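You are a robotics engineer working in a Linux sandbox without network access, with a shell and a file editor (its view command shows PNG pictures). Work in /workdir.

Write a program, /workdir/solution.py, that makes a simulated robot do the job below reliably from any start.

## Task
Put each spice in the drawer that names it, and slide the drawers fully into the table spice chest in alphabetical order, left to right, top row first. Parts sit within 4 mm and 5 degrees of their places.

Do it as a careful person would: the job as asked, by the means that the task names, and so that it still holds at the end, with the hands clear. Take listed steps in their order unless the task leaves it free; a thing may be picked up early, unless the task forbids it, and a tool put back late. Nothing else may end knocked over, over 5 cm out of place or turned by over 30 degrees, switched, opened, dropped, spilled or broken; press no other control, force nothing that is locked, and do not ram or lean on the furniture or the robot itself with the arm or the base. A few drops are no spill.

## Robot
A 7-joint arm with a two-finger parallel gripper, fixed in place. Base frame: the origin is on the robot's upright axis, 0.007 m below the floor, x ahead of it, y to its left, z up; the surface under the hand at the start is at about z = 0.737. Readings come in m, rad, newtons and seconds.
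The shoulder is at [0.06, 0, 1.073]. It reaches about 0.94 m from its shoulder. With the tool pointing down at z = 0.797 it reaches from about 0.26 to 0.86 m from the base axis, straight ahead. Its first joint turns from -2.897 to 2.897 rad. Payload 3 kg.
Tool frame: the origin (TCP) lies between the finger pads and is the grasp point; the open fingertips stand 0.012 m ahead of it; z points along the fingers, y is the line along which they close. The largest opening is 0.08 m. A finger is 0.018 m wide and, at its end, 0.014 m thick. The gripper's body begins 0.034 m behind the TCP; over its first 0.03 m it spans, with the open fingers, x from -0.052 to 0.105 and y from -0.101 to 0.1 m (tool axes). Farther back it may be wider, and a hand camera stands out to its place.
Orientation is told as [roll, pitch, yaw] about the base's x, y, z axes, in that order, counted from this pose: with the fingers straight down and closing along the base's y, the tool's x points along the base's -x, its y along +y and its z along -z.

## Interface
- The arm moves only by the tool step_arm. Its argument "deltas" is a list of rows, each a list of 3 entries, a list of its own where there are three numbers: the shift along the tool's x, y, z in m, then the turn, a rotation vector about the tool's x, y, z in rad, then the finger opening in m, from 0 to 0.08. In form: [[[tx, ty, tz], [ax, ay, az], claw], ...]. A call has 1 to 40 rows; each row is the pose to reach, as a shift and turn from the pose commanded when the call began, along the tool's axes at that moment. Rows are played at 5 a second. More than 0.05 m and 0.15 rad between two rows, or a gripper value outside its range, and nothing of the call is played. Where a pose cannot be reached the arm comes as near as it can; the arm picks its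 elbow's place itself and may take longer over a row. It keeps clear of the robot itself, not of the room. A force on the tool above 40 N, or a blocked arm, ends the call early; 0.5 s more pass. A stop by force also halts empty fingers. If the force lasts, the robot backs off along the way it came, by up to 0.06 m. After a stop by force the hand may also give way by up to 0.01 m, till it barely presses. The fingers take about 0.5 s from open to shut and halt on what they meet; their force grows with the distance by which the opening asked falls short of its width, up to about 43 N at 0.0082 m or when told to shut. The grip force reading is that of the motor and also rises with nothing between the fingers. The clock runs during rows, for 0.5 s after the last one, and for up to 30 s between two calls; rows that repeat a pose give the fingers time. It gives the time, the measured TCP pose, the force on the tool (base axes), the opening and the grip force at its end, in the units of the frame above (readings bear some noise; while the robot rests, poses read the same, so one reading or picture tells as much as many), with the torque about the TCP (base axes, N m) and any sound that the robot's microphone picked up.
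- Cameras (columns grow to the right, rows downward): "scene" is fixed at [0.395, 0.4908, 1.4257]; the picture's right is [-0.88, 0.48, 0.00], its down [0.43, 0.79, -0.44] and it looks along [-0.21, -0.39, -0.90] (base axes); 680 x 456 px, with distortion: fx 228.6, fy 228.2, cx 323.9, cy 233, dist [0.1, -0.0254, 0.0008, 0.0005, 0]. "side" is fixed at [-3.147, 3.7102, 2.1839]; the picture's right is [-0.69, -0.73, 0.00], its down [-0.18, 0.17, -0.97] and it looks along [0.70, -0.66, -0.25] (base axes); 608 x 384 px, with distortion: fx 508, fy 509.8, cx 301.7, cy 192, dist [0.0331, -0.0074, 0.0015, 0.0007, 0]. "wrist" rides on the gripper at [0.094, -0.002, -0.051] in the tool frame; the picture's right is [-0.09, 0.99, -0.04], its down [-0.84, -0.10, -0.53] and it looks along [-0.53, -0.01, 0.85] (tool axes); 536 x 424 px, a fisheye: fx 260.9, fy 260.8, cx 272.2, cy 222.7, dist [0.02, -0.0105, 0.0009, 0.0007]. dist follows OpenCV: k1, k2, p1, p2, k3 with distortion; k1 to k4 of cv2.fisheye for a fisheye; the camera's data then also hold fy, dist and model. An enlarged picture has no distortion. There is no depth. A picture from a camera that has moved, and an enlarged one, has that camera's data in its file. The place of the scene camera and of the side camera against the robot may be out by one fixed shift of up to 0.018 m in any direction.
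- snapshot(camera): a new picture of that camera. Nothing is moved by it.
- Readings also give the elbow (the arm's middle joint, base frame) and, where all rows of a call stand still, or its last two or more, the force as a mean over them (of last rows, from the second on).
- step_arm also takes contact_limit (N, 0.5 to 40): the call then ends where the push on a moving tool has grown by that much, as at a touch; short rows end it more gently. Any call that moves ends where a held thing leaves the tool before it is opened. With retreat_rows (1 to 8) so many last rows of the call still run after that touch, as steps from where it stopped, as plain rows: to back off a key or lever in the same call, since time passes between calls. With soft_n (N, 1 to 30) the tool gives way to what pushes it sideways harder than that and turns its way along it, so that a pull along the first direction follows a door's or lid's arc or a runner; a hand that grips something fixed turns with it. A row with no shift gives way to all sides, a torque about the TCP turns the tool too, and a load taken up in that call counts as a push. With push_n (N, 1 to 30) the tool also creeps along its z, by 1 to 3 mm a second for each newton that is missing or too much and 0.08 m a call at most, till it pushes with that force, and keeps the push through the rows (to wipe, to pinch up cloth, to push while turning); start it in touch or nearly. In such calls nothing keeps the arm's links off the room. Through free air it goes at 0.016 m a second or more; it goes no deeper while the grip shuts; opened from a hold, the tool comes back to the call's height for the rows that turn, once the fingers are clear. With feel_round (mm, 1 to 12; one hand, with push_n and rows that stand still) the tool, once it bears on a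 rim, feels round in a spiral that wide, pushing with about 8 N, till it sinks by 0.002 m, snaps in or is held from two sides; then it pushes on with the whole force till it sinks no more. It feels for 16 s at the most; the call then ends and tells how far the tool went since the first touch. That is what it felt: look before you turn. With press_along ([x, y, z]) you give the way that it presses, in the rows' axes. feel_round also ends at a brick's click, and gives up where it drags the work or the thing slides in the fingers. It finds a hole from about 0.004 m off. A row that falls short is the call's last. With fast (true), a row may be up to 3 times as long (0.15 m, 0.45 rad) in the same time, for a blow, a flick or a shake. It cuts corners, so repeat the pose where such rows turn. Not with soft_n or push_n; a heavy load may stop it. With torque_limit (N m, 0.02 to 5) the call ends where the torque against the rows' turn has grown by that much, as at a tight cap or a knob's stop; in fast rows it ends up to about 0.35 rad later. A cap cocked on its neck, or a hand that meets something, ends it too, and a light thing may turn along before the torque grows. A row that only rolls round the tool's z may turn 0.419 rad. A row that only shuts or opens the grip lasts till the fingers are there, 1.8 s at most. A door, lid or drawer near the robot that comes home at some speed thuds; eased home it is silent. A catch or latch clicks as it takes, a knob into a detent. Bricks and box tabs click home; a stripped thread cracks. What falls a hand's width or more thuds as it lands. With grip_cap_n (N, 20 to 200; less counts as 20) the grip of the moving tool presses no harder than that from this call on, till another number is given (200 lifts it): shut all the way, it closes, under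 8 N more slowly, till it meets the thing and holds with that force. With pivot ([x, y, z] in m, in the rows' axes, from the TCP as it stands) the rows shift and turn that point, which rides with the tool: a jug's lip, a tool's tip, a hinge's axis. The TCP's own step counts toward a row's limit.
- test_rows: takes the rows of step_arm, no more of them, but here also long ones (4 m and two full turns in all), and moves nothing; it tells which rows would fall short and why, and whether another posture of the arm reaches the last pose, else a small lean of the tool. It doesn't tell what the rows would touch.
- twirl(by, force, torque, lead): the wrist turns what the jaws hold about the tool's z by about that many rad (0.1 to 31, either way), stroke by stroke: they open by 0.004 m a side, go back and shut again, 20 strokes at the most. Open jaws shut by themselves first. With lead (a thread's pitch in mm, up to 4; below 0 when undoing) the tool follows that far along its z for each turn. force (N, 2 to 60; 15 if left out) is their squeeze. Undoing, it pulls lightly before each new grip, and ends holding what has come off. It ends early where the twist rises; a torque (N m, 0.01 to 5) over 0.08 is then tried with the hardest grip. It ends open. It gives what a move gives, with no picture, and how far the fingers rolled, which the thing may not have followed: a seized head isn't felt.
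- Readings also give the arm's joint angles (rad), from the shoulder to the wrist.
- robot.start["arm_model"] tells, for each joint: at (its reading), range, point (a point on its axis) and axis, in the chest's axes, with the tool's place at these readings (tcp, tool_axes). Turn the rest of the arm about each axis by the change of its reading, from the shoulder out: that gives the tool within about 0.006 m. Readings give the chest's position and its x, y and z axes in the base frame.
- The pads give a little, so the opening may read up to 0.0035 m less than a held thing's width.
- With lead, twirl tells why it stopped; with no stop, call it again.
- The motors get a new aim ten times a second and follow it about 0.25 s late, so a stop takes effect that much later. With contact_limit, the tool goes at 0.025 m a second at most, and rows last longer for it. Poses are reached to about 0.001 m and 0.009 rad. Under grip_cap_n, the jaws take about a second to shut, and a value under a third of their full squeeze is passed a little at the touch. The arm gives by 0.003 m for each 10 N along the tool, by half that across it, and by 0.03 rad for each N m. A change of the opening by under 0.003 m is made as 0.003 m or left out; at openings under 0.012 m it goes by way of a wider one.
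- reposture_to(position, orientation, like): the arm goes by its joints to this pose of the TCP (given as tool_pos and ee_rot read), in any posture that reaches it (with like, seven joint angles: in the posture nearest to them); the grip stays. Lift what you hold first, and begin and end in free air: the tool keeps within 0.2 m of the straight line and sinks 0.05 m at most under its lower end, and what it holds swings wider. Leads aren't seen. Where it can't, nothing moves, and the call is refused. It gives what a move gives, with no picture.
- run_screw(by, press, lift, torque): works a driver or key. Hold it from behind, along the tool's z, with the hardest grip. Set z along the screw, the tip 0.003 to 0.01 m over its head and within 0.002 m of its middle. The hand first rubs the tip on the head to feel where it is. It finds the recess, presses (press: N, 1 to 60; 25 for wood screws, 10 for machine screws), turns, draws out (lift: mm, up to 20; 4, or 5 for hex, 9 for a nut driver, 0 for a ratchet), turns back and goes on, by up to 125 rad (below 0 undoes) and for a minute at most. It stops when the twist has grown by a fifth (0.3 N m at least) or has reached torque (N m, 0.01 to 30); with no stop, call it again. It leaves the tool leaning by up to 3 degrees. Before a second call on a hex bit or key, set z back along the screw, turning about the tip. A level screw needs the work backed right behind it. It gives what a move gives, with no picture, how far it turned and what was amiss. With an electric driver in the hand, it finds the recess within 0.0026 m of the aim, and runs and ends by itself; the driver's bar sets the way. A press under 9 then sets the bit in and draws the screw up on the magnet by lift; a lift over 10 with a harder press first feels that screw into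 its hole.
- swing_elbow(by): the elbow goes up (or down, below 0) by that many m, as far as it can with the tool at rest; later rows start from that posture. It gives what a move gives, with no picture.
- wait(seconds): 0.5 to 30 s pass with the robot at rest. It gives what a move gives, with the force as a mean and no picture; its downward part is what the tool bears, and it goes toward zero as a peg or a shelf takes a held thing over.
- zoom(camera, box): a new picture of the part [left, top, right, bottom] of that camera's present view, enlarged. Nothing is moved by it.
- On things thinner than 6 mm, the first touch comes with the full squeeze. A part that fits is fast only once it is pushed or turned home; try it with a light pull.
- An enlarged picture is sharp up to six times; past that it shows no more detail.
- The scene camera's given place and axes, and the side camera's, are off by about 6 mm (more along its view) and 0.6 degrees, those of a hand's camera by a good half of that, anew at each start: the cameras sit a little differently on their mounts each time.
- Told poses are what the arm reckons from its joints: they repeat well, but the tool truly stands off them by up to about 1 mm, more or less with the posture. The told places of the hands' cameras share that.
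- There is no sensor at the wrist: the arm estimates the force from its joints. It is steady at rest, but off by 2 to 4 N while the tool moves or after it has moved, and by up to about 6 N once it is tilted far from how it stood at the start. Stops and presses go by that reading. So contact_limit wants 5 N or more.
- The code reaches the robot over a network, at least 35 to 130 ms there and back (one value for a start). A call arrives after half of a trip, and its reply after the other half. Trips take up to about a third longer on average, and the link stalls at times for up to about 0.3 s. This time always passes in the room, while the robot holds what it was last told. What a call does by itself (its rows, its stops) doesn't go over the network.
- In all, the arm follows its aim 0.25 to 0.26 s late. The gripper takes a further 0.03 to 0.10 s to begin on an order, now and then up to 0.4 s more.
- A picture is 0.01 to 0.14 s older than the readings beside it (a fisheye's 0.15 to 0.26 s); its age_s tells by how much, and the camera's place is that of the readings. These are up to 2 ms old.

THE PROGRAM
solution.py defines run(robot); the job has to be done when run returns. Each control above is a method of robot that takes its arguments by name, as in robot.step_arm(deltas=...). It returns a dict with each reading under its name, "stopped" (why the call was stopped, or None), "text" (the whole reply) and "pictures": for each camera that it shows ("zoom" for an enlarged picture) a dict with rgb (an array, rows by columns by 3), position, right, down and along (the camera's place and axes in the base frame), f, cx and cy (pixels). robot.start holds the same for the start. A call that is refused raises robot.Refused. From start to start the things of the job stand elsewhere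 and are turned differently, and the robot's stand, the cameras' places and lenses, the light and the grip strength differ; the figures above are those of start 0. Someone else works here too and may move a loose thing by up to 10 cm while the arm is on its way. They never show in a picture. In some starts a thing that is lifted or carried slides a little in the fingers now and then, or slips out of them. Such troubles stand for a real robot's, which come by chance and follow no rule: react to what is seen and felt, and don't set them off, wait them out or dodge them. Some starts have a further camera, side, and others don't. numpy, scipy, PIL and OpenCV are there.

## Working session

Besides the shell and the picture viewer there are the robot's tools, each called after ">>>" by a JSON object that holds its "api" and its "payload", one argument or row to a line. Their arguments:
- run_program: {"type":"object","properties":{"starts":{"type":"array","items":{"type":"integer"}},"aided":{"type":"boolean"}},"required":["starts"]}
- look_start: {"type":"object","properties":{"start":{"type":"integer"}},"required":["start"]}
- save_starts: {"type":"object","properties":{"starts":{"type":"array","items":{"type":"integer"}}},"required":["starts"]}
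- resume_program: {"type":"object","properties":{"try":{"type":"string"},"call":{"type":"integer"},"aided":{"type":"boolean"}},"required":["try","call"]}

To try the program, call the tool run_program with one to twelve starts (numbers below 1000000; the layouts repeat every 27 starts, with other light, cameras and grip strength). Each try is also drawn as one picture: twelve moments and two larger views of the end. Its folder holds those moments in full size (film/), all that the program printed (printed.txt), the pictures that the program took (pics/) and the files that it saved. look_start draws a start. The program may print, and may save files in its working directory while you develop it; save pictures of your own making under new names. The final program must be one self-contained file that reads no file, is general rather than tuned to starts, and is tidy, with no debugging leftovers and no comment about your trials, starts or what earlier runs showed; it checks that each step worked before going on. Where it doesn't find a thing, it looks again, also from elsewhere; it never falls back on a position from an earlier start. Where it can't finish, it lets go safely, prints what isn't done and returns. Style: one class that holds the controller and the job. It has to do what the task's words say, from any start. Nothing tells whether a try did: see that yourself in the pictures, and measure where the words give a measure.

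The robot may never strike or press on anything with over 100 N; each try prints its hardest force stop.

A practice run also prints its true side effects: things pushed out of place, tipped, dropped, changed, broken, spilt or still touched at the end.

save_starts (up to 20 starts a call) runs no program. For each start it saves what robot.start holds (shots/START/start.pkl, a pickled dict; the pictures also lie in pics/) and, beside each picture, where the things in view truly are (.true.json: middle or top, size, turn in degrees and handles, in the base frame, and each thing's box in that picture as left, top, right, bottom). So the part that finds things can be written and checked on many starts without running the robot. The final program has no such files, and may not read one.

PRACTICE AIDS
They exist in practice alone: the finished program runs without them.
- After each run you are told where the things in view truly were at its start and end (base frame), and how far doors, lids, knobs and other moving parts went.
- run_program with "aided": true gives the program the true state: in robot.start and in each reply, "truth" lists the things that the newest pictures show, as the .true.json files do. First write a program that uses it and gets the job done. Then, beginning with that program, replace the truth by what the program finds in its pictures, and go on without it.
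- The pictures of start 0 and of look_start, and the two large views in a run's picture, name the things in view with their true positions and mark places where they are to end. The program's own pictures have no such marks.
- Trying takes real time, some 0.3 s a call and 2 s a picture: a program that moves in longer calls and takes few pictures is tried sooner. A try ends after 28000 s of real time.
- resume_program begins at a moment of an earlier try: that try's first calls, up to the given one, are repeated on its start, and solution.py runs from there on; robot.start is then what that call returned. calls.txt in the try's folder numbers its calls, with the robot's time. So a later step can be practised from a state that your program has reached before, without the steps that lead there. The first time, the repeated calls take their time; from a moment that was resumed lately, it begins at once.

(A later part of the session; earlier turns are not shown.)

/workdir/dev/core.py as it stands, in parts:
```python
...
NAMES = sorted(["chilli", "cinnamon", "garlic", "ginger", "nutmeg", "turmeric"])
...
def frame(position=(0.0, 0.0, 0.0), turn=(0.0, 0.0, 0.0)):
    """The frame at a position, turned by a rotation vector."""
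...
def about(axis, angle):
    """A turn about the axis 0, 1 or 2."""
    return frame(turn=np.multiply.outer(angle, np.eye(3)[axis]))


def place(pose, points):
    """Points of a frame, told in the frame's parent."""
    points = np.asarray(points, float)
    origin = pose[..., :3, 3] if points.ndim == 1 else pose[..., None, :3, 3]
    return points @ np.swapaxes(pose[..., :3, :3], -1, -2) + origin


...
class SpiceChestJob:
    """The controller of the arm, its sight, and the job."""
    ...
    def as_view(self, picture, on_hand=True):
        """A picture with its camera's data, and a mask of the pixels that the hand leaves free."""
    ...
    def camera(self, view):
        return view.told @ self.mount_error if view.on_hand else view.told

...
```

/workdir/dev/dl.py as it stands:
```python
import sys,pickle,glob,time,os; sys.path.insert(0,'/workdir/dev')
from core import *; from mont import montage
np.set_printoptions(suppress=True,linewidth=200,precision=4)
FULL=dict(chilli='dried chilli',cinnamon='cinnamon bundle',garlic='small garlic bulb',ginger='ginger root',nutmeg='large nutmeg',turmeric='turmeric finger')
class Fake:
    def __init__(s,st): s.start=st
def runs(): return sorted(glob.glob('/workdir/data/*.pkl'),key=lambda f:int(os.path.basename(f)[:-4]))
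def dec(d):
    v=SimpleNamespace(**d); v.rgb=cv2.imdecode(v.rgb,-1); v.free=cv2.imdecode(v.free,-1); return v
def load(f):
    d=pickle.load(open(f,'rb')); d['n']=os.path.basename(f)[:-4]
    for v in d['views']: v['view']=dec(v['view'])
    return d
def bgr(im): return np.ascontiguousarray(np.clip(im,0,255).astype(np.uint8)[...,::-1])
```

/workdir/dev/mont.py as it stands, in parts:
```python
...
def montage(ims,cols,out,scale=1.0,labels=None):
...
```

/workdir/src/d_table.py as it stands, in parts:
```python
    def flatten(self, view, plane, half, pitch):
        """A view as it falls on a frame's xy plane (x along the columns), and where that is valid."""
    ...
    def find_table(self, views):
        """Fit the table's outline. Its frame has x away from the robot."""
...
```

>>> {"api": "run_program", "payload": {
  "starts": [24,25,26,27,28,29,30,31,32,33,34,35],
  "aided": true
}}

```text
start 24: the program ran to its end; ended at 139 s after 85 calls; force stops 0; side effects: none; picture: runs/010_start24/film.png
truly, at the start (base frame, m): chilli spice drawer middle [0.54, -0.258, 0.745], turned 110.0 degrees; dried chilli middle [0.727, 0.327, 0.745], turned -134.0 degrees; cinnamon spice drawer middle [0.484, 0.228, 0.745], turned -117.0 degrees; cinnamon bundle middle [0.457, -0.217, 0.737], turned -36.0 degrees; garlic spice drawer middle [0.53, -0.158, 0.745], turned -93.0 degrees; small garlic bulb middle [0.779, -0.197, 0.74], turned -137.0 degrees; ginger spice drawer middle [0.356, 0.455, 0.745], turned 27.0 degrees; ginger root middle [0.796, 0.352, 0.735], turned 121.0 degrees; nutmeg spice drawer middle [0.611, 0.311, 0.745], turned -7.0 degrees; large nutmeg middle [0.542, 0.11, 0.737], turned -59.0 degrees; turmeric spice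 drawer middle [0.538, -0.003, 0.745], turned 167.0 degrees; turmeric finger middle [0.562, -0.388, 0.735], turned 73.0 degrees; oak spice board middle [0.719, 0.347, 0.733], turned -96.0 degrees; table spice chest middle [0.697, 0.073, 0.788], turned -144.0 degrees
truly, at the end (base frame, m): chilli spice drawer middle [0.54, -0.258, 0.745], turned 110.0 degrees; dried chilli middle [0.727, 0.327, 0.745], turned -134.0 degrees; cinnamon spice drawer middle [0.484, 0.228, 0.745], turned -117.0 degrees; cinnamon bundle middle [0.457, -0.217, 0.737], turned -36.0 degrees; garlic spice drawer middle [0.53, -0.158, 0.745], turned -93.0 degrees; small garlic bulb middle [0.779, -0.197, 0.74], turned -137.0 degrees; ginger spice drawer middle [0.356, 0.455, 0.745], turned 27.0 degrees; ginger root middle [0.796, 0.352, 0.735], turned 121.0 degrees; nutmeg spice drawer middle [0.611, 0.311, 0.745], turned -7.0 degrees; large nutmeg middle [0.542, 0.11, 0.737], turned -59.0 degrees; turmeric spice drawer middle [0.538, -0.003, 0.745], turned 167.0 degrees; turmeric finger middle [0.562, -0.388, 0.735], turned 73.0 degrees; oak spice board middle [0.719, 0.347, 0.733], turned -96.0 degrees

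start 25: the program ran to its end; ended at 165 s after 88 calls; force stops 0; side effects: none; picture: runs/010_start25/film.png
truly, at the start (base frame, m): chilli spice drawer middle [0.546, -0.188, 0.741], turned 150.0 degrees; dried chilli middle [0.74, 0.276, 0.741], turned -61.0 degrees; cinnamon spice drawer middle [0.538, 0.116, 0.741], turned 162.0 degrees; cinnamon bundle middle [0.76, -0.093, 0.733], turned -74.0 degrees; garlic spice drawer middle [0.608, 0.22, 0.741], turned 42.0 degrees; small garlic bulb middle [0.641, -0.322, 0.739], turned 37.0 degrees; ginger spice drawer middle [0.486, -0.01, 0.741], turned 79.0 degrees; ginger root middle [0.751, 0.463, 0.731], turned 159.0 degrees; nutmeg spice drawer middle [0.511, 0.455, 0.741], turned 125.0 degrees; large nutmeg middle [0.758, 0.222, 0.744], turned 126.0 degrees; turmeric spice drawer middle [0.44, -0.281, 0.741], turned -176.0 degrees; turmeric finger middle [0.792, -0.211, 0.731], turned 41.0 degrees; table spice chest middle [0.699, 0.057, 0.785], turned -64.0 degrees
truly, at the end (base frame, m): chilli spice drawer middle [0.546, -0.188, 0.741], turned 150.0 degrees; dried chilli middle [0.74, 0.276, 0.741], turned -61.0 degrees; cinnamon spice drawer middle [0.488, 0.182, 0.741], turned 161.0 degrees; cinnamon bundle middle [0.76, -0.093, 0.733], turned -74.0 degrees; garlic spice drawer middle [0.608, 0.22, 0.741], turned 42.0 degrees; small garlic bulb middle [0.641, -0.322, 0.739], turned 37.0 degrees; ginger spice drawer middle [0.486, -0.01, 0.741], turned 79.0 degrees; ginger root middle [0.751, 0.463, 0.731], turned 159.0 degrees; nutmeg spice drawer middle [0.511, 0.455, 0.741], turned 125.0 degrees; large nutmeg middle [0.758, 0.222, 0.744], turned 126.0 degrees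; turmeric spice drawer middle [0.44, -0.281, 0.741], turned -176.0 degrees; turmeric finger middle [0.792, -0.211, 0.731], turned 41.0 degrees; oak spice board middle [0.756, 0.299, 0.729], turned -88.0 degrees; table spice chest middle [0.699, 0.057, 0.785], turned -64.0 degrees

start 26: the program ran to its end; ended at 153 s after 85 calls; force stops 0; side effects: none; picture: runs/010_start26/film.png
truly, at the start (base frame, m): chilli spice drawer middle [0.543, -0.334, 0.752], turned 86.0 degrees; dried chilli middle [0.83, 0.256, 0.752], turned -12.0 degrees; cinnamon spice drawer middle [0.513, 0.417, 0.752], turned -13.0 degrees; cinnamon bundle middle [0.67, -0.325, 0.744], turned 118.0 degrees; garlic spice drawer middle [0.569, -0.205, 0.752], turned 174.0 degrees; small garlic bulb middle [0.504, 0.024, 0.748], turned 66.0 degrees; ginger spice drawer middle [0.57, -0.029, 0.752], turned 154.0 degrees; ginger root middle [0.705, 0.401, 0.742], turned 42.0 degrees; nutmeg spice drawer middle [0.552, 0.289, 0.752], turned -63.0 degrees; large nutmeg middle [0.754, 0.201, 0.754], turned 169.0 degrees; turmeric spice drawer middle [0.52, 0.167, 0.752], turned -109.0 degrees; turmeric finger middle [0.635, -0.08, 0.742], turned 158.0 degrees
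truly, at the end (base frame, m): chilli spice drawer middle [0.543, -0.334, 0.752], turned 86.0 degrees; dried chilli middle [0.83, 0.256, 0.752], turned -12.0 degrees; cinnamon spice drawer middle [0.513, 0.417, 0.752], turned -13.0 degrees; cinnamon bundle middle [0.67, -0.325, 0.744], turned 118.0 degrees; garlic spice drawer middle [0.569, -0.205, 0.752], turned 174.0 degrees; small garlic bulb middle [0.504, 0.024, 0.748], turned 66.0 degrees; ginger spice drawer middle [0.57, -0.029, 0.752], turned 154.0 degrees; ginger root middle [0.705, 0.401, 0.742], turned 42.0 degrees; nutmeg spice drawer middle [0.552, 0.289, 0.752], turned -63.0 degrees; large nutmeg middle [0.754, 0.201, 0.754], turned 169.0 degrees; turmeric spice drawer middle [0.52, 0.167, 0.752], turned -109.0 degrees; turmeric finger middle [0.635, -0.08, 0.742], turned 158.0 degrees; oak spice board middle [0.831, 0.237, 0.74], turned -137.0 degrees

start 27: the program ran to its end; ended at 153 s after 87 calls; force stops 0; side effects: none; picture: runs/010_start27/film.png
truly, at the start (base frame, m): chilli spice drawer middle [0.344, 0.567, 0.754], turned 82.0 degrees; dried chilli middle [0.454, 0.614, 0.754], turned 141.0 degrees; cinnamon spice drawer middle [0.86, 0.078, 0.754], turned 148.0 degrees; cinnamon bundle middle [0.605, 0.319, 0.746], turned -80.0 degrees; garlic spice drawer middle [0.495, 0.357, 0.754], turned 170.0 degrees; small garlic bulb middle [0.774, 0.021, 0.75], turned -132.0 degrees; ginger spice drawer middle [0.279, 0.393, 0.754], turned -90.0 degrees; ginger root middle [0.564, 0.411, 0.744], turned -27.0 degrees; nutmeg spice drawer middle [0.646, 0.119, 0.754], turned -107.0 degrees; large nutmeg middle [0.6, 0.59, 0.746], turned -153.0 degrees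; turmeric spice drawer middle [0.518, 0.199, 0.754], turned -105.0 degrees; turmeric finger middle [0.829, 0.182, 0.744], turned -138.0 degrees
truly, at the end (base frame, m): chilli spice drawer middle [0.344, 0.567, 0.754], turned 82.0 degrees; dried chilli middle [0.454, 0.614, 0.754], turned 141.0 degrees; garlic spice drawer middle [0.495, 0.357, 0.754], turned 170.0 degrees; ginger spice drawer middle [0.279, 0.393, 0.754], turned -90.0 degrees; turmeric spice drawer middle [0.518, 0.199, 0.754], turned -105.0 degrees; turmeric finger middle [0.829, 0.182, 0.744], turned -138.0 degrees; oak spice board middle [0.452, 0.643, 0.742], turned -54.0 degrees; table spice chest middle [0.665, 0.445, 0.798], turned -47.0 degrees

start 28: the program ran to its end; ended at 162 s after 87 calls; force stops 0; side effects: none; picture: runs/010_start28/film.png
truly, at the start (base frame, m): chilli spice drawer middle [0.544, -0.129, 0.751], turned 54.0 degrees; dried chilli middle [0.751, 0.559, 0.751], turned -7.0 degrees; cinnamon spice drawer middle [0.476, 0.702, 0.751], turned 136.0 degrees; cinnamon bundle middle [0.798, 0.192, 0.754], turned 70.0 degrees; garlic spice drawer middle [0.524, 0.263, 0.751], turned 144.0 degrees; small garlic bulb middle [0.687, -0.074, 0.747], turned -45.0 degrees; ginger spice drawer middle [0.399, 0.493, 0.751], turned 59.0 degrees; ginger root middle [0.64, 0.604, 0.752], turned 61.0 degrees; nutmeg spice drawer middle [0.547, 0.503, 0.751], turned 27.0 degrees; large nutmeg middle [0.566, 0.382, 0.744], turned 48.0 degrees; turmeric spice drawer middle [0.5, 0.034, 0.751], turned 180.0 degrees; turmeric finger middle [0.641, 0.084, 0.742], turned 159.0 degrees
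truly, at the end (base frame, m): chilli spice drawer middle [0.544, -0.129, 0.751], turned 54.0 degrees; dried chilli middle [0.751, 0.559, 0.751], turned -7.0 degrees; cinnamon spice drawer middle [0.476, 0.702, 0.751], turned 136.0 degrees; garlic spice drawer middle [0.524, 0.263, 0.751], turned 144.0 degrees; small garlic bulb middle [0.687, -0.074, 0.747], turned -45.0 degrees; ginger spice drawer middle [0.399, 0.493, 0.751], turned 59.0 degrees; ginger root middle [0.64, 0.604, 0.752], turned 61.0 degrees; nutmeg spice drawer middle [0.547, 0.503, 0.751], turned 27.0 degrees; large nutmeg middle [0.566, 0.382, 0.744], turned 48.0 degrees; turmeric spice drawer middle [0.5, 0.034, 0.751], turned 180.0 degrees; turmeric finger middle [0.641, 0.084, 0.742], turned 159.0 degrees; oak spice board middle [0.725, 0.568, 0.739], turned -32.0 degrees; table spice chest middle [0.72, 0.334, 0.794], turned -135.0 degrees

start 29: the program ran to its end; ended at 154 s after 86 calls; force stops 0; side effects: none; picture: runs/010_start29/film.png
truly, at the start (base frame, m): chilli spice drawer middle [0.791, 0.395, 0.75], turned -160.0 degrees; dried chilli middle [0.8, 0.202, 0.751], turned -158.0 degrees; cinnamon spice drawer middle [0.439, -0.316, 0.75], turned -164.0 degrees; cinnamon bundle middle [0.711, -0.339, 0.753], turned -171.0 degrees; garlic spice drawer middle [0.535, 0.252, 0.75], turned -168.0 degrees; small garlic bulb middle [0.804, -0.218, 0.746], turned -178.0 degrees; ginger spice drawer middle [0.539, -0.176, 0.75], turned -94.0 degrees; ginger root middle [0.517, 0.084, 0.741], turned 97.0 degrees; nutmeg spice drawer middle [0.533, 0.0, 0.75], turned 142.0 degrees; large nutmeg middle [0.603, 0.399, 0.743], turned -141.0 degrees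; turmeric spice drawer middle [0.543, -0.491, 0.75], turned 162.0 degrees; turmeric finger middle [0.569, -0.117, 0.74], turned -131.0 degrees
truly, at the end (base frame, m): chilli spice drawer middle [0.791, 0.395, 0.75], turned -160.0 degrees; dried chilli middle [0.8, 0.202, 0.751], turned -158.0 degrees; cinnamon spice drawer middle [0.439, -0.316, 0.75], turned -164.0 degrees; cinnamon bundle middle [0.711, -0.339, 0.753], turned -171.0 degrees; garlic spice drawer middle [0.535, 0.252, 0.75], turned -168.0 degrees; small garlic bulb middle [0.804, -0.218, 0.746], turned -178.0 degrees; ginger spice drawer middle [0.539, -0.176, 0.75], turned -94.0 degrees; ginger root middle [0.517, 0.084, 0.741], turned 97.0 degrees; nutmeg spice drawer middle [0.533, 0.0, 0.75], turned 142.0 degrees; large nutmeg middle [0.603, 0.399, 0.743], turned -141.0 degrees; turmeric spice drawer middle [0.543, -0.491, 0.75], turned 162.0 degrees; turmeric finger middle [0.569, -0.117, 0.74], turned -131.0 degrees; oak spice board middle [0.793, 0.195, 0.738], turned -77.0 degrees

start 30: the program ran to its end; ended at 142 s after 85 calls; force stops 0; side effects: none; picture: runs/010_start30/film.png
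truly, at the start (base frame, m): chilli spice drawer middle [0.672, -0.072, 0.751], turned -91.0 degrees; dried chilli middle [0.713, 0.43, 0.75], turned -68.0 degrees; cinnamon spice drawer middle [0.495, 0.059, 0.751], turned -102.0 degrees; cinnamon bundle middle [0.614, -0.146, 0.744], turned -85.0 degrees; garlic spice drawer middle [0.513, 0.318, 0.751], turned -86.0 degrees; small garlic bulb middle [0.87, -0.117, 0.756], turned -149.0 degrees; ginger spice drawer middle [0.533, 0.225, 0.751], turned 84.0 degrees; ginger root middle [0.625, 0.503, 0.742], turned -124.0 degrees; nutmeg spice drawer middle [0.526, 0.555, 0.751], turned -160.0 degrees; large nutmeg middle [0.641, 0.126, 0.744], turned 29.0 degrees; turmeric spice drawer middle [0.495, -0.149, 0.751], turned -60.0 degrees; turmeric finger middle [0.703, -0.26, 0.741], turned 112.0 degrees
truly, at the end (base frame, m): chilli spice drawer middle [0.672, -0.072, 0.751], turned -91.0 degrees; dried chilli middle [0.713, 0.43, 0.75], turned -68.0 degrees; cinnamon spice drawer middle [0.495, 0.059, 0.751], turned -102.0 degrees; cinnamon bundle middle [0.614, -0.146, 0.744], turned -85.0 degrees; garlic spice drawer middle [0.513, 0.318, 0.751], turned -86.0 degrees; small garlic bulb middle [0.87, -0.117, 0.756], turned -149.0 degrees; ginger spice drawer middle [0.533, 0.225, 0.751], turned 84.0 degrees; ginger root middle [0.625, 0.503, 0.742], turned -124.0 degrees; nutmeg spice drawer middle [0.526, 0.555, 0.751], turned -160.0 degrees; large nutmeg middle [0.641, 0.126, 0.744], turned 29.0 degrees; turmeric spice drawer middle [0.495, -0.149, 0.751], turned -60.0 degrees; turmeric finger middle [0.703, -0.26, 0.741], turned 112.0 degrees; oak spice board middle [0.719, 0.455, 0.739], turned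 -77.0 degrees

start 31: the program ran to its end; ended at 147 s after 82 calls; force stops 0; side effects: none; picture: runs/010_start31/film.png
truly, at the start (base frame, m): chilli spice drawer middle [0.569, 0.369, 0.739], turned 73.0 degrees; dried chilli middle [0.846, 0.218, 0.739], turned -90.0 degrees; cinnamon spice drawer middle [0.516, 0.0, 0.739], turned 153.0 degrees; cinnamon bundle middle [0.683, -0.403, 0.732], turned 83.0 degrees; garlic spice drawer middle [0.524, -0.118, 0.739], turned 71.0 degrees; ginger spice drawer middle [0.388, -0.39, 0.739], turned 169.0 degrees; ginger root middle [0.679, 0.381, 0.73], turned 145.0 degrees; nutmeg spice drawer middle [0.644, -0.196, 0.739], turned -137.0 degrees; large nutmeg middle [0.796, 0.07, 0.732], turned 132.0 degrees; turmeric spice drawer middle [0.589, 0.193, 0.739], turned 103.0 degrees; turmeric finger middle [0.721, -0.193, 0.739], turned -118.0 degrees
truly, at the end (base frame, m): chilli spice drawer middle [0.569, 0.369, 0.739], turned 73.0 degrees; dried chilli middle [0.846, 0.218, 0.739], turned -90.0 degrees; cinnamon spice drawer middle [0.516, 0.0, 0.739], turned 153.0 degrees; cinnamon bundle middle [0.683, -0.403, 0.732], turned 83.0 degrees; garlic spice drawer middle [0.524, -0.118, 0.739], turned 71.0 degrees; ginger spice drawer middle [0.388, -0.39, 0.739], turned 169.0 degrees; ginger root middle [0.679, 0.381, 0.73], turned 145.0 degrees; nutmeg spice drawer middle [0.644, -0.196, 0.739], turned -137.0 degrees; turmeric spice drawer middle [0.589, 0.193, 0.739], turned 103.0 degrees; turmeric finger middle [0.721, -0.193, 0.739], turned -118.0 degrees; oak spice board middle [0.844, 0.218, 0.727], turned -98.0 degrees; table spice chest middle [0.708, -0.008,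 0.783], turned -88.0 degrees
no hover small garlic bulb

start 32: the program ran to its end; ended at 156 s after 85 calls; force stops 0; side effects: none; picture: runs/010_start32/film.png
truly, at the start (base frame, m): chilli spice drawer middle [0.5, 0.516, 0.754], turned -56.0 degrees; dried chilli middle [0.711, 0.422, 0.754], turned 82.0 degrees; cinnamon spice drawer middle [0.501, 0.036, 0.754], turned 137.0 degrees; cinnamon bundle middle [0.829, -0.228, 0.746], turned -77.0 degrees; garlic spice drawer middle [0.375, 0.521, 0.754], turned -103.0 degrees; small garlic bulb middle [0.575, 0.217, 0.75], turned 101.0 degrees; ginger spice drawer middle [0.508, -0.107, 0.754], turned 105.0 degrees; ginger root middle [0.757, 0.532, 0.744], turned -153.0 degrees; nutmeg spice drawer middle [0.645, -0.105, 0.754], turned 9.0 degrees; large nutmeg middle [0.651, 0.491, 0.757], turned 22.0 degrees; turmeric spice drawer middle [0.548, 0.309, 0.754], turned -13.0 degrees; turmeric finger middle [0.656, 0.055, 0.744], turned -92.0 degrees
truly, at the end (base frame, m): chilli spice drawer middle [0.5, 0.516, 0.754], turned -56.0 degrees; dried chilli middle [0.711, 0.422, 0.754], turned 82.0 degrees; cinnamon spice drawer middle [0.501, 0.036, 0.754], turned 137.0 degrees; cinnamon bundle middle [0.829, -0.228, 0.746], turned -77.0 degrees; garlic spice drawer middle [0.375, 0.521, 0.754], turned -103.0 degrees; small garlic bulb middle [0.575, 0.217, 0.75], turned 101.0 degrees; ginger spice drawer middle [0.508, -0.107, 0.754], turned 105.0 degrees; ginger root middle [0.757, 0.532, 0.744], turned -153.0 degrees; nutmeg spice drawer middle [0.645, -0.105, 0.754], turned 9.0 degrees; large nutmeg middle [0.651, 0.491, 0.757], turned 22.0 degrees; turmeric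 spice drawer middle [0.548, 0.309, 0.754], turned -13.0 degrees; turmeric finger middle [0.656, 0.055, 0.744], turned -92.0 degrees; oak spice board middle [0.691, 0.442, 0.742], turned -80.0 degrees

start 33: the program ran to its end; ended at 151 s after 87 calls; force stops 0; side effects: none; picture: runs/010_start33/film.png
truly, at the start (base frame, m): chilli spice drawer middle [0.497, -0.355, 0.744], turned -161.0 degrees; dried chilli middle [0.781, 0.212, 0.743], turned 150.0 degrees; cinnamon spice drawer middle [0.527, -0.01, 0.744], turned 91.0 degrees; cinnamon bundle middle [0.626, -0.266, 0.746], turned -142.0 degrees; garlic spice drawer middle [0.519, 0.348, 0.744], turned -111.0 degrees; small garlic bulb middle [0.668, -0.318, 0.749], turned 110.0 degrees; ginger spice drawer middle [0.598, 0.124, 0.744], turned -83.0 degrees; ginger root middle [0.783, 0.4, 0.735], turned -90.0 degrees; nutmeg spice drawer middle [0.532, 0.214, 0.744], turned 82.0 degrees; large nutmeg middle [0.541, 0.05, 0.736], turned 142.0 degrees; turmeric spice drawer middle [0.379, -0.089, 0.744], turned -95.0 degrees; turmeric finger middle [0.785, -0.173, 0.734], turned -87.0 degrees; table spice chest middle [0.702, -0.013, 0.79], turned -139.0 degrees
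truly, at the end (base frame, m): chilli spice drawer middle [0.497, -0.355, 0.744], turned -161.0 degrees; dried chilli middle [0.781, 0.212, 0.743], turned 150.0 degrees; cinnamon spice drawer middle [0.527, -0.01, 0.744], turned 91.0 degrees; cinnamon bundle middle [0.626, -0.266, 0.746], turned -142.0 degrees; garlic spice drawer middle [0.519, 0.348, 0.744], turned -111.0 degrees; small garlic bulb middle [0.668, -0.318, 0.749], turned 110.0 degrees; ginger spice drawer middle [0.598, 0.124, 0.744], turned -83.0 degrees; ginger root middle [0.783, 0.4, 0.735], turned -90.0 degrees; nutmeg spice drawer middle [0.532, 0.214, 0.744], turned 82.0 degrees; large nutmeg middle [0.541, 0.05, 0.736], turned 142.0 degrees; turmeric spice drawer middle [0.379, -0.089, 0.744], turned -95.0 degrees; turmeric finger middle [0.785, -0.173, 0.734], turned -87.0 degrees; oak spice board middle [0.778, 0.245, 0.731], turned -70.0 degrees; table spice chest middle [0.702, -0.013, 0.79], turned -139.0 degrees

start 34: the program ran to its end; ended at 146 s after 84 calls; force stops 0; side effects: none; picture: runs/010_start34/film.png
truly, at the start (base frame, m): chilli spice drawer middle [0.579, -0.078, 0.749], turned -18.0 degrees; dried chilli middle [0.725, 0.528, 0.747], turned -107.0 degrees; cinnamon spice drawer middle [0.368, 0.075, 0.749], turned -6.0 degrees; cinnamon bundle middle [0.577, 0.154, 0.741], turned 21.0 degrees; garlic spice drawer middle [0.568, 0.42, 0.749], turned -153.0 degrees; small garlic bulb middle [0.784, -0.048, 0.744], turned 131.0 degrees; ginger spice drawer middle [0.493, 0.081, 0.749], turned 107.0 degrees; ginger root middle [0.526, 0.636, 0.739], turned -150.0 degrees; nutmeg spice drawer middle [0.48, 0.546, 0.749], turned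 106.0 degrees; large nutmeg middle [0.755, 0.359, 0.741], turned 156.0 degrees; turmeric spice drawer middle [0.484, 0.363, 0.749], turned 156.0 degrees; turmeric finger middle [0.48, -0.096, 0.739], turned 13.0 degrees; beech spice board middle [0.695, 0.002, 0.736], turned -91.0 degrees
truly, at the end (base frame, m): chilli spice drawer middle [0.579, -0.078, 0.749], turned -18.0 degrees; cinnamon spice drawer middle [0.368, 0.075, 0.749], turned -6.0 degrees; cinnamon bundle middle [0.577, 0.154, 0.741], turned 21.0 degrees; garlic spice drawer middle [0.568, 0.42, 0.749], turned -153.0 degrees; small garlic bulb middle [0.784, -0.048, 0.744], turned 131.0 degrees; ginger spice drawer middle [0.493, 0.081, 0.749], turned 107.0 degrees; ginger root middle [0.526, 0.636, 0.739], turned -150.0 degrees; nutmeg spice drawer middle [0.567, 0.561, 0.749], turned 106.0 degrees; turmeric spice drawer middle [0.484, 0.363, 0.749], turned 156.0 degrees; turmeric finger middle [0.48, -0.096, 0.739], turned 13.0 degrees; oak spice board middle [0.715, 0.522, 0.736], turned -103.0 degrees; table spice chest middle [0.679, 0.274, 0.792], turned -50.0 degrees
no hover large nutmeg

start 35: the program ran to its end; ended at 154 s after 86 calls; force stops 0; side effects: none; picture: runs/010_start35/film.png
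truly, at the start (base frame, m): chilli spice drawer middle [0.595, -0.288, 0.748], turned -99.0 degrees; dried chilli middle [0.833, 0.28, 0.748], turned 153.0 degrees; cinnamon spice drawer middle [0.605, -0.185, 0.748], turned -117.0 degrees; cinnamon bundle middle [0.78, -0.146, 0.746], turned -174.0 degrees; garlic spice drawer middle [0.623, 0.371, 0.748], turned -72.0 degrees; small garlic bulb middle [0.615, 0.099, 0.744], turned 129.0 degrees; ginger spice drawer middle [0.408, 0.073, 0.748], turned -42.0 degrees; ginger root middle [0.563, 0.476, 0.739], turned 159.0 degrees; nutmeg spice drawer middle [0.628, 0.234, 0.748], turned 122.0 degrees; large nutmeg middle [0.53, 0.082, 0.741], turned 148.0 degrees; turmeric spice drawer middle [0.457, -0.296, 0.748], turned -103.0 degrees; turmeric finger middle [0.497, -0.143, 0.738], turned 5.0 degrees
truly, at the end (base frame, m): chilli spice drawer middle [0.595, -0.288, 0.748], turned -99.0 degrees; dried chilli middle [0.833, 0.28, 0.748], turned 153.0 degrees; cinnamon spice drawer middle [0.605, -0.185, 0.748], turned -117.0 degrees; cinnamon bundle middle [0.78, -0.146, 0.746], turned -174.0 degrees; garlic spice drawer middle [0.623, 0.371, 0.748], turned -72.0 degrees; small garlic bulb middle [0.615, 0.099, 0.744], turned 129.0 degrees; ginger spice drawer middle [0.408, 0.073, 0.748], turned -42.0 degrees; ginger root middle [0.563, 0.476, 0.739], turned 159.0 degrees; nutmeg spice drawer middle [0.628, 0.234, 0.748], turned 122.0 degrees; large nutmeg middle [0.53, 0.082, 0.741], turned 148.0 degrees; turmeric spice drawer middle [0.457, -0.296, 0.748], turned -103.0 degrees; turmeric finger middle [0.497, -0.143, 0.738], turned 5.0 degrees; oak spice board middle [0.813, 0.285, 0.736], turned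 -96.0 degrees
```

```bash
cd /workdir && for s in $(seq 24 35); do cp runs/010_start$s/data.pkl data/$s.pkl; done; rm -rf runs/010_*/pics runs/010_*/data.pkl
cat > dev/t_mosaic.py <<'E'
from dl import *
ims=[]
for n in sys.argv[1:]:
    d=load(f'data/{n}.pkl'); j=SpiceChestJob(Fake(d['start']))
    c=d['truth']['table spice chest']; j.table=c['centre'][2]-c['size'][2]/2
    j.find_table([j.lens,j.as_view(d['start']['pictures']['scene'],False)]+[v['view'] for v in d['views'] if v['tag']=='table'])
    best=None
    for v in d['views']:
        if v['tag']!='survey': continue
        im,ok=j.flatten(v['view'],j.table_pose@about(2,np.pi/2)@frame((0,0,.01)),(.62,.42),.0013)
        c=place(np.linalg.inv(j.table_pose@about(2,np.pi/2)),j.camera(v['view'])[:3,3])
        X,Y=np.meshgrid(np.linspace(-.62,.62,im.shape[1]),np.linspace(-.42,.42,im.shape[0])); dist=np.hypot(X-c[0],Y-c[1])+9*~ok
        if best is None: best=dist; M=im
        else: m=dist<best; M[m]=im[m]; best=np.minimum(best,dist)
    ims.append(bgr(M[:,::-1]))
montage(ims,2,'view/a.png',1,sys.argv[1:])
E
python3 dev/t_mosaic.py 3 15 31 22
```

```text
(no output)
```

View /workdir/view/a.png

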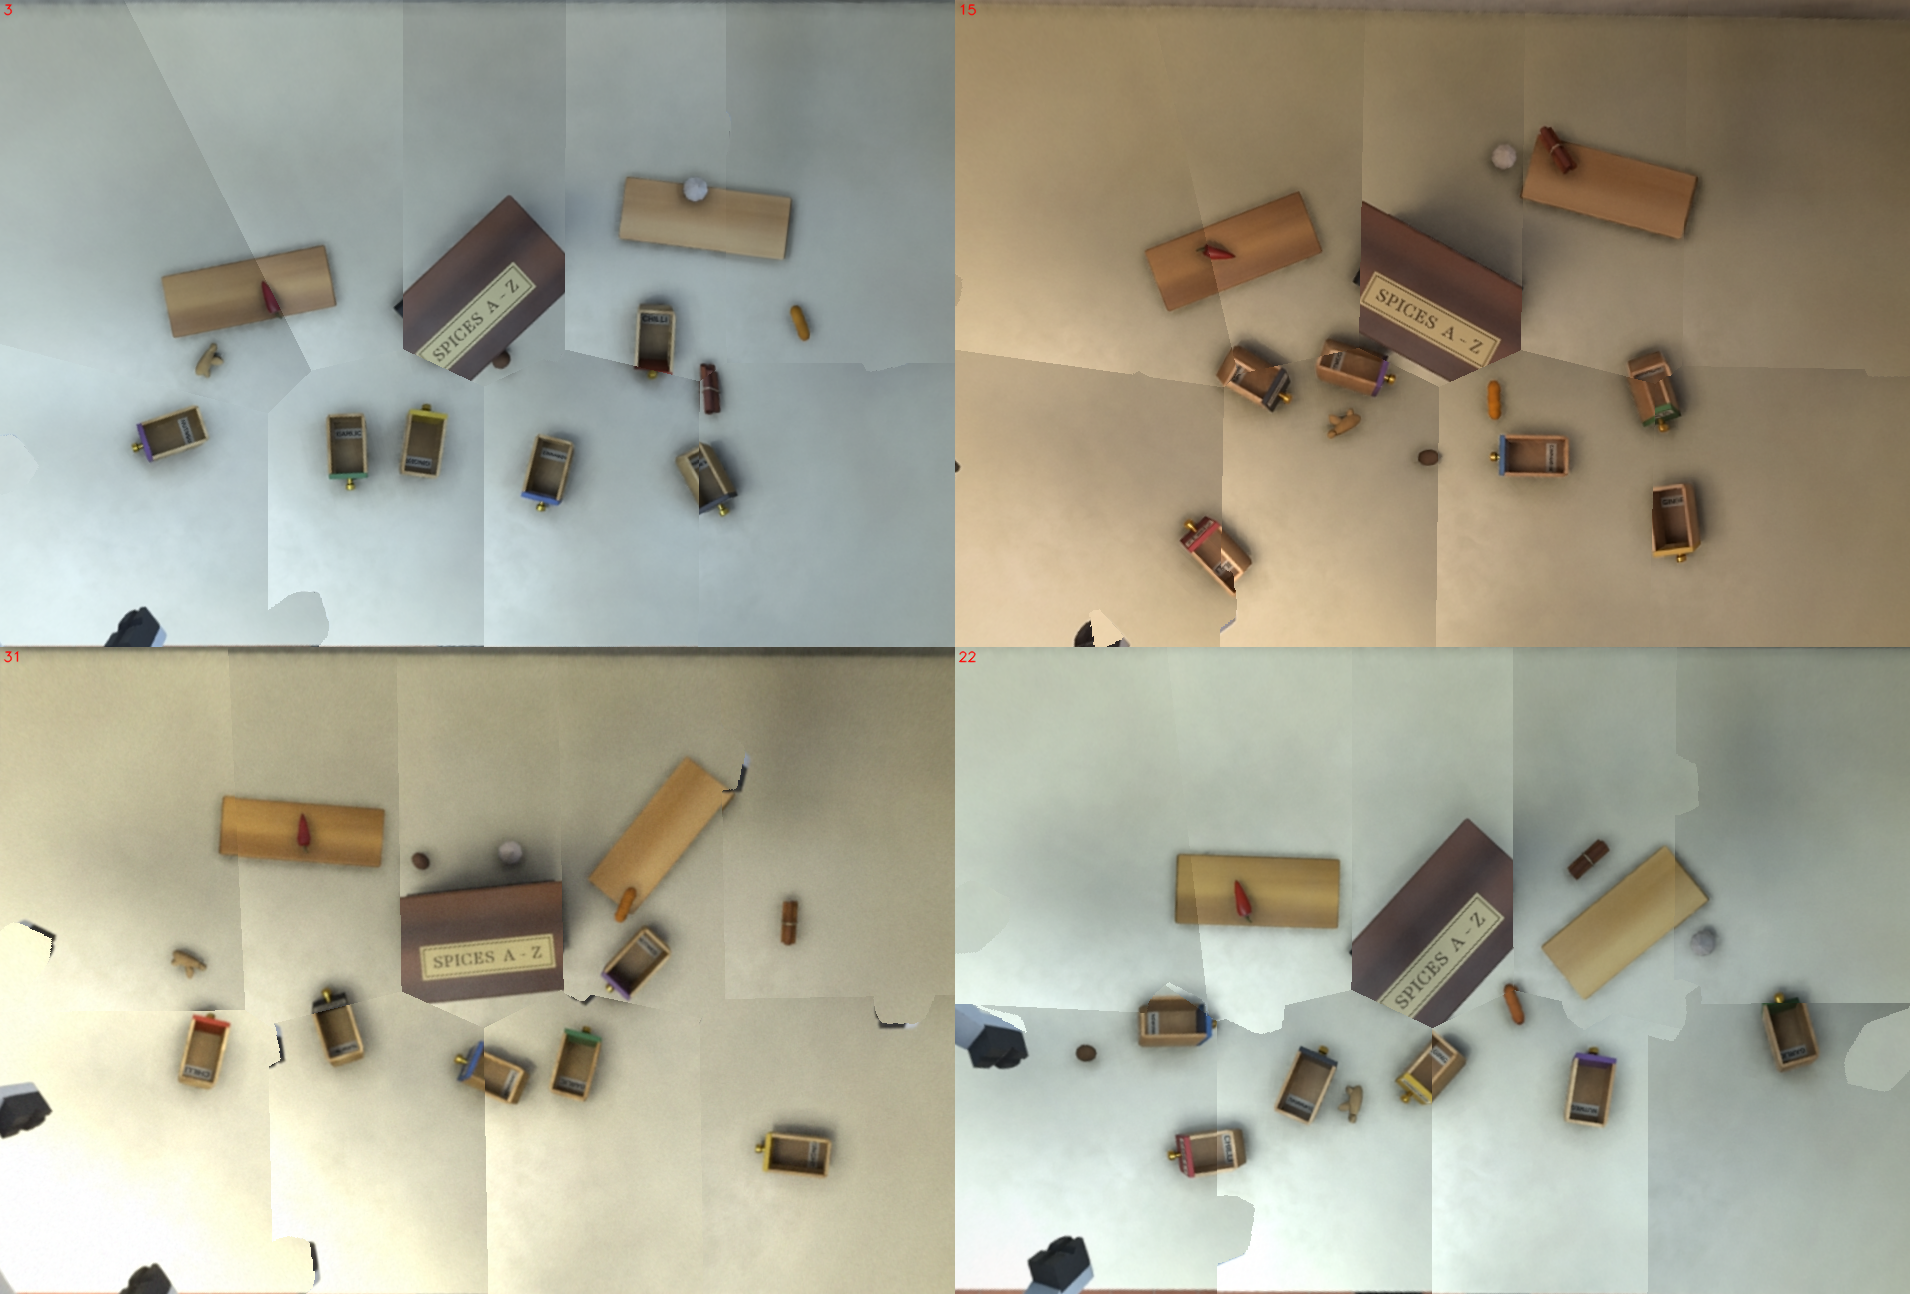

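```bash
cd /workdir && cat > dev/t_sizes.py <<'E'
from dl import *
T={}
for f in runs():
    d=pickle.load(open(f,'rb')); T[int(os.path.basename(f)[:-4])]=d['truth']
pickle.dump(T,open('dev/truths.pkl','wb'))
print(T[3]['small garlic bulb'])
for n,t in T.items():
    s=lambda k:' '.join(f'{x*1000:.1f}' for x in t[k]['size'])
    if n%3==0 or t['small garlic bulb'].get('tilt',0)>10: print(n,s('table spice chest'),'|',s('garlic spice drawer'),'|',s('small garlic bulb'),'|',s('cinnamon bundle'),'|',s('oak spice board'),'|',s('beech spice board'),[round(t[FULL[k]].get('tilt',0)) for k in NAMES])
for k in NAMES: print(k,sorted(round(t[FULL[k]].get('tilt',0)) for t in T.values()))
E
python3 dev/t_sizes.py
```

```text
{'name': 'small garlic bulb', 'centre': [0.87, -0.117, 0.756], 'size': [0.03, 0.03, 0.025], 'yaw': -149.0, 'tilt': 0, 'foot_top_z': [0.744, 0.769]}
0 194.0 99.0 122.0 | 48.0 96.0 34.0 | 31.0 31.0 26.0 | 21.0 57.0 19.0 | 208.0 89.0 11.0 | 208.0 89.0 11.0 [9, 0, 0, 0, 0, 0]
3 189.0 96.0 118.0 | 46.0 93.0 33.0 | 30.0 30.0 25.0 | 20.0 55.0 18.0 | 217.0 82.0 9.0 | 217.0 82.0 9.0 [9, 0, 0, 0, 0, 0]
6 202.0 103.0 127.0 | 49.0 100.0 36.0 | 33.0 33.0 27.0 | 22.0 59.0 20.0 | 231.0 89.0 10.0 | 231.0 89.0 10.0 [9, 0, 0, 0, 0, 0]
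9 204.0 104.0 128.0 | 50.0 101.0 36.0 | 33.0 33.0 27.0 | 22.0 60.0 20.0 | 209.0 84.0 11.0 | 209.0 84.0 11.0 [4, 0, 0, 0, 0, 0]
12 196.0 100.0 123.0 | 48.0 97.0 35.0 | 32.0 32.0 26.0 | 21.0 58.0 19.0 | 209.0 83.0 9.0 | 209.0 83.0 9.0 [9, 0, 27, 0, 0, 0]
15 197.0 100.0 124.0 | 48.0 98.0 35.0 | 32.0 32.0 26.0 | 21.0 58.0 19.0 | 216.0 86.0 10.0 | 216.0 86.0 10.0 [9, 0, 0, 0, 0, 0]
18 201.0 103.0 126.0 | 49.0 100.0 36.0 | 33.0 33.0 27.0 | 22.0 59.0 20.0 | 212.0 82.0 10.0 | 212.0 82.0 10.0 [4, 0, 133, 0, 0, 0]
21 189.0 97.0 119.0 | 46.0 94.0 33.0 | 31.0 31.0 25.0 | 20.0 56.0 19.0 | 210.0 91.0 11.0 | 210.0 91.0 11.0 [9, 0, 0, 0, 0, 0]Traceback (most recent call last):
  File "/workdir/dev/t_sizes.py", line 9, in <module>
    if n%3==0 or t['small garlic bulb'].get('tilt',0)>10: print(n,s('table spice chest'),'|',s('garlic spice drawer'),'|',s('small garlic bulb'),'|',s('cinnamon bundle'),'|',s('oak spice board'),'|',s('beech spice board'),[round(t[FULL[k]].get('tilt',0)) for k in NAMES])
                                                                                                                                                                                                       ~^^^^^^^^^^^^^^^^^^^^^
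  File "/workdir/dev/t_sizes.py", line 8, in <lambda>
    s=lambda k:' '.join(f'{x*1000:.1f}' for x in t[k]['size'])
                                                 ~^^^
KeyError: 'beech spice board'
```

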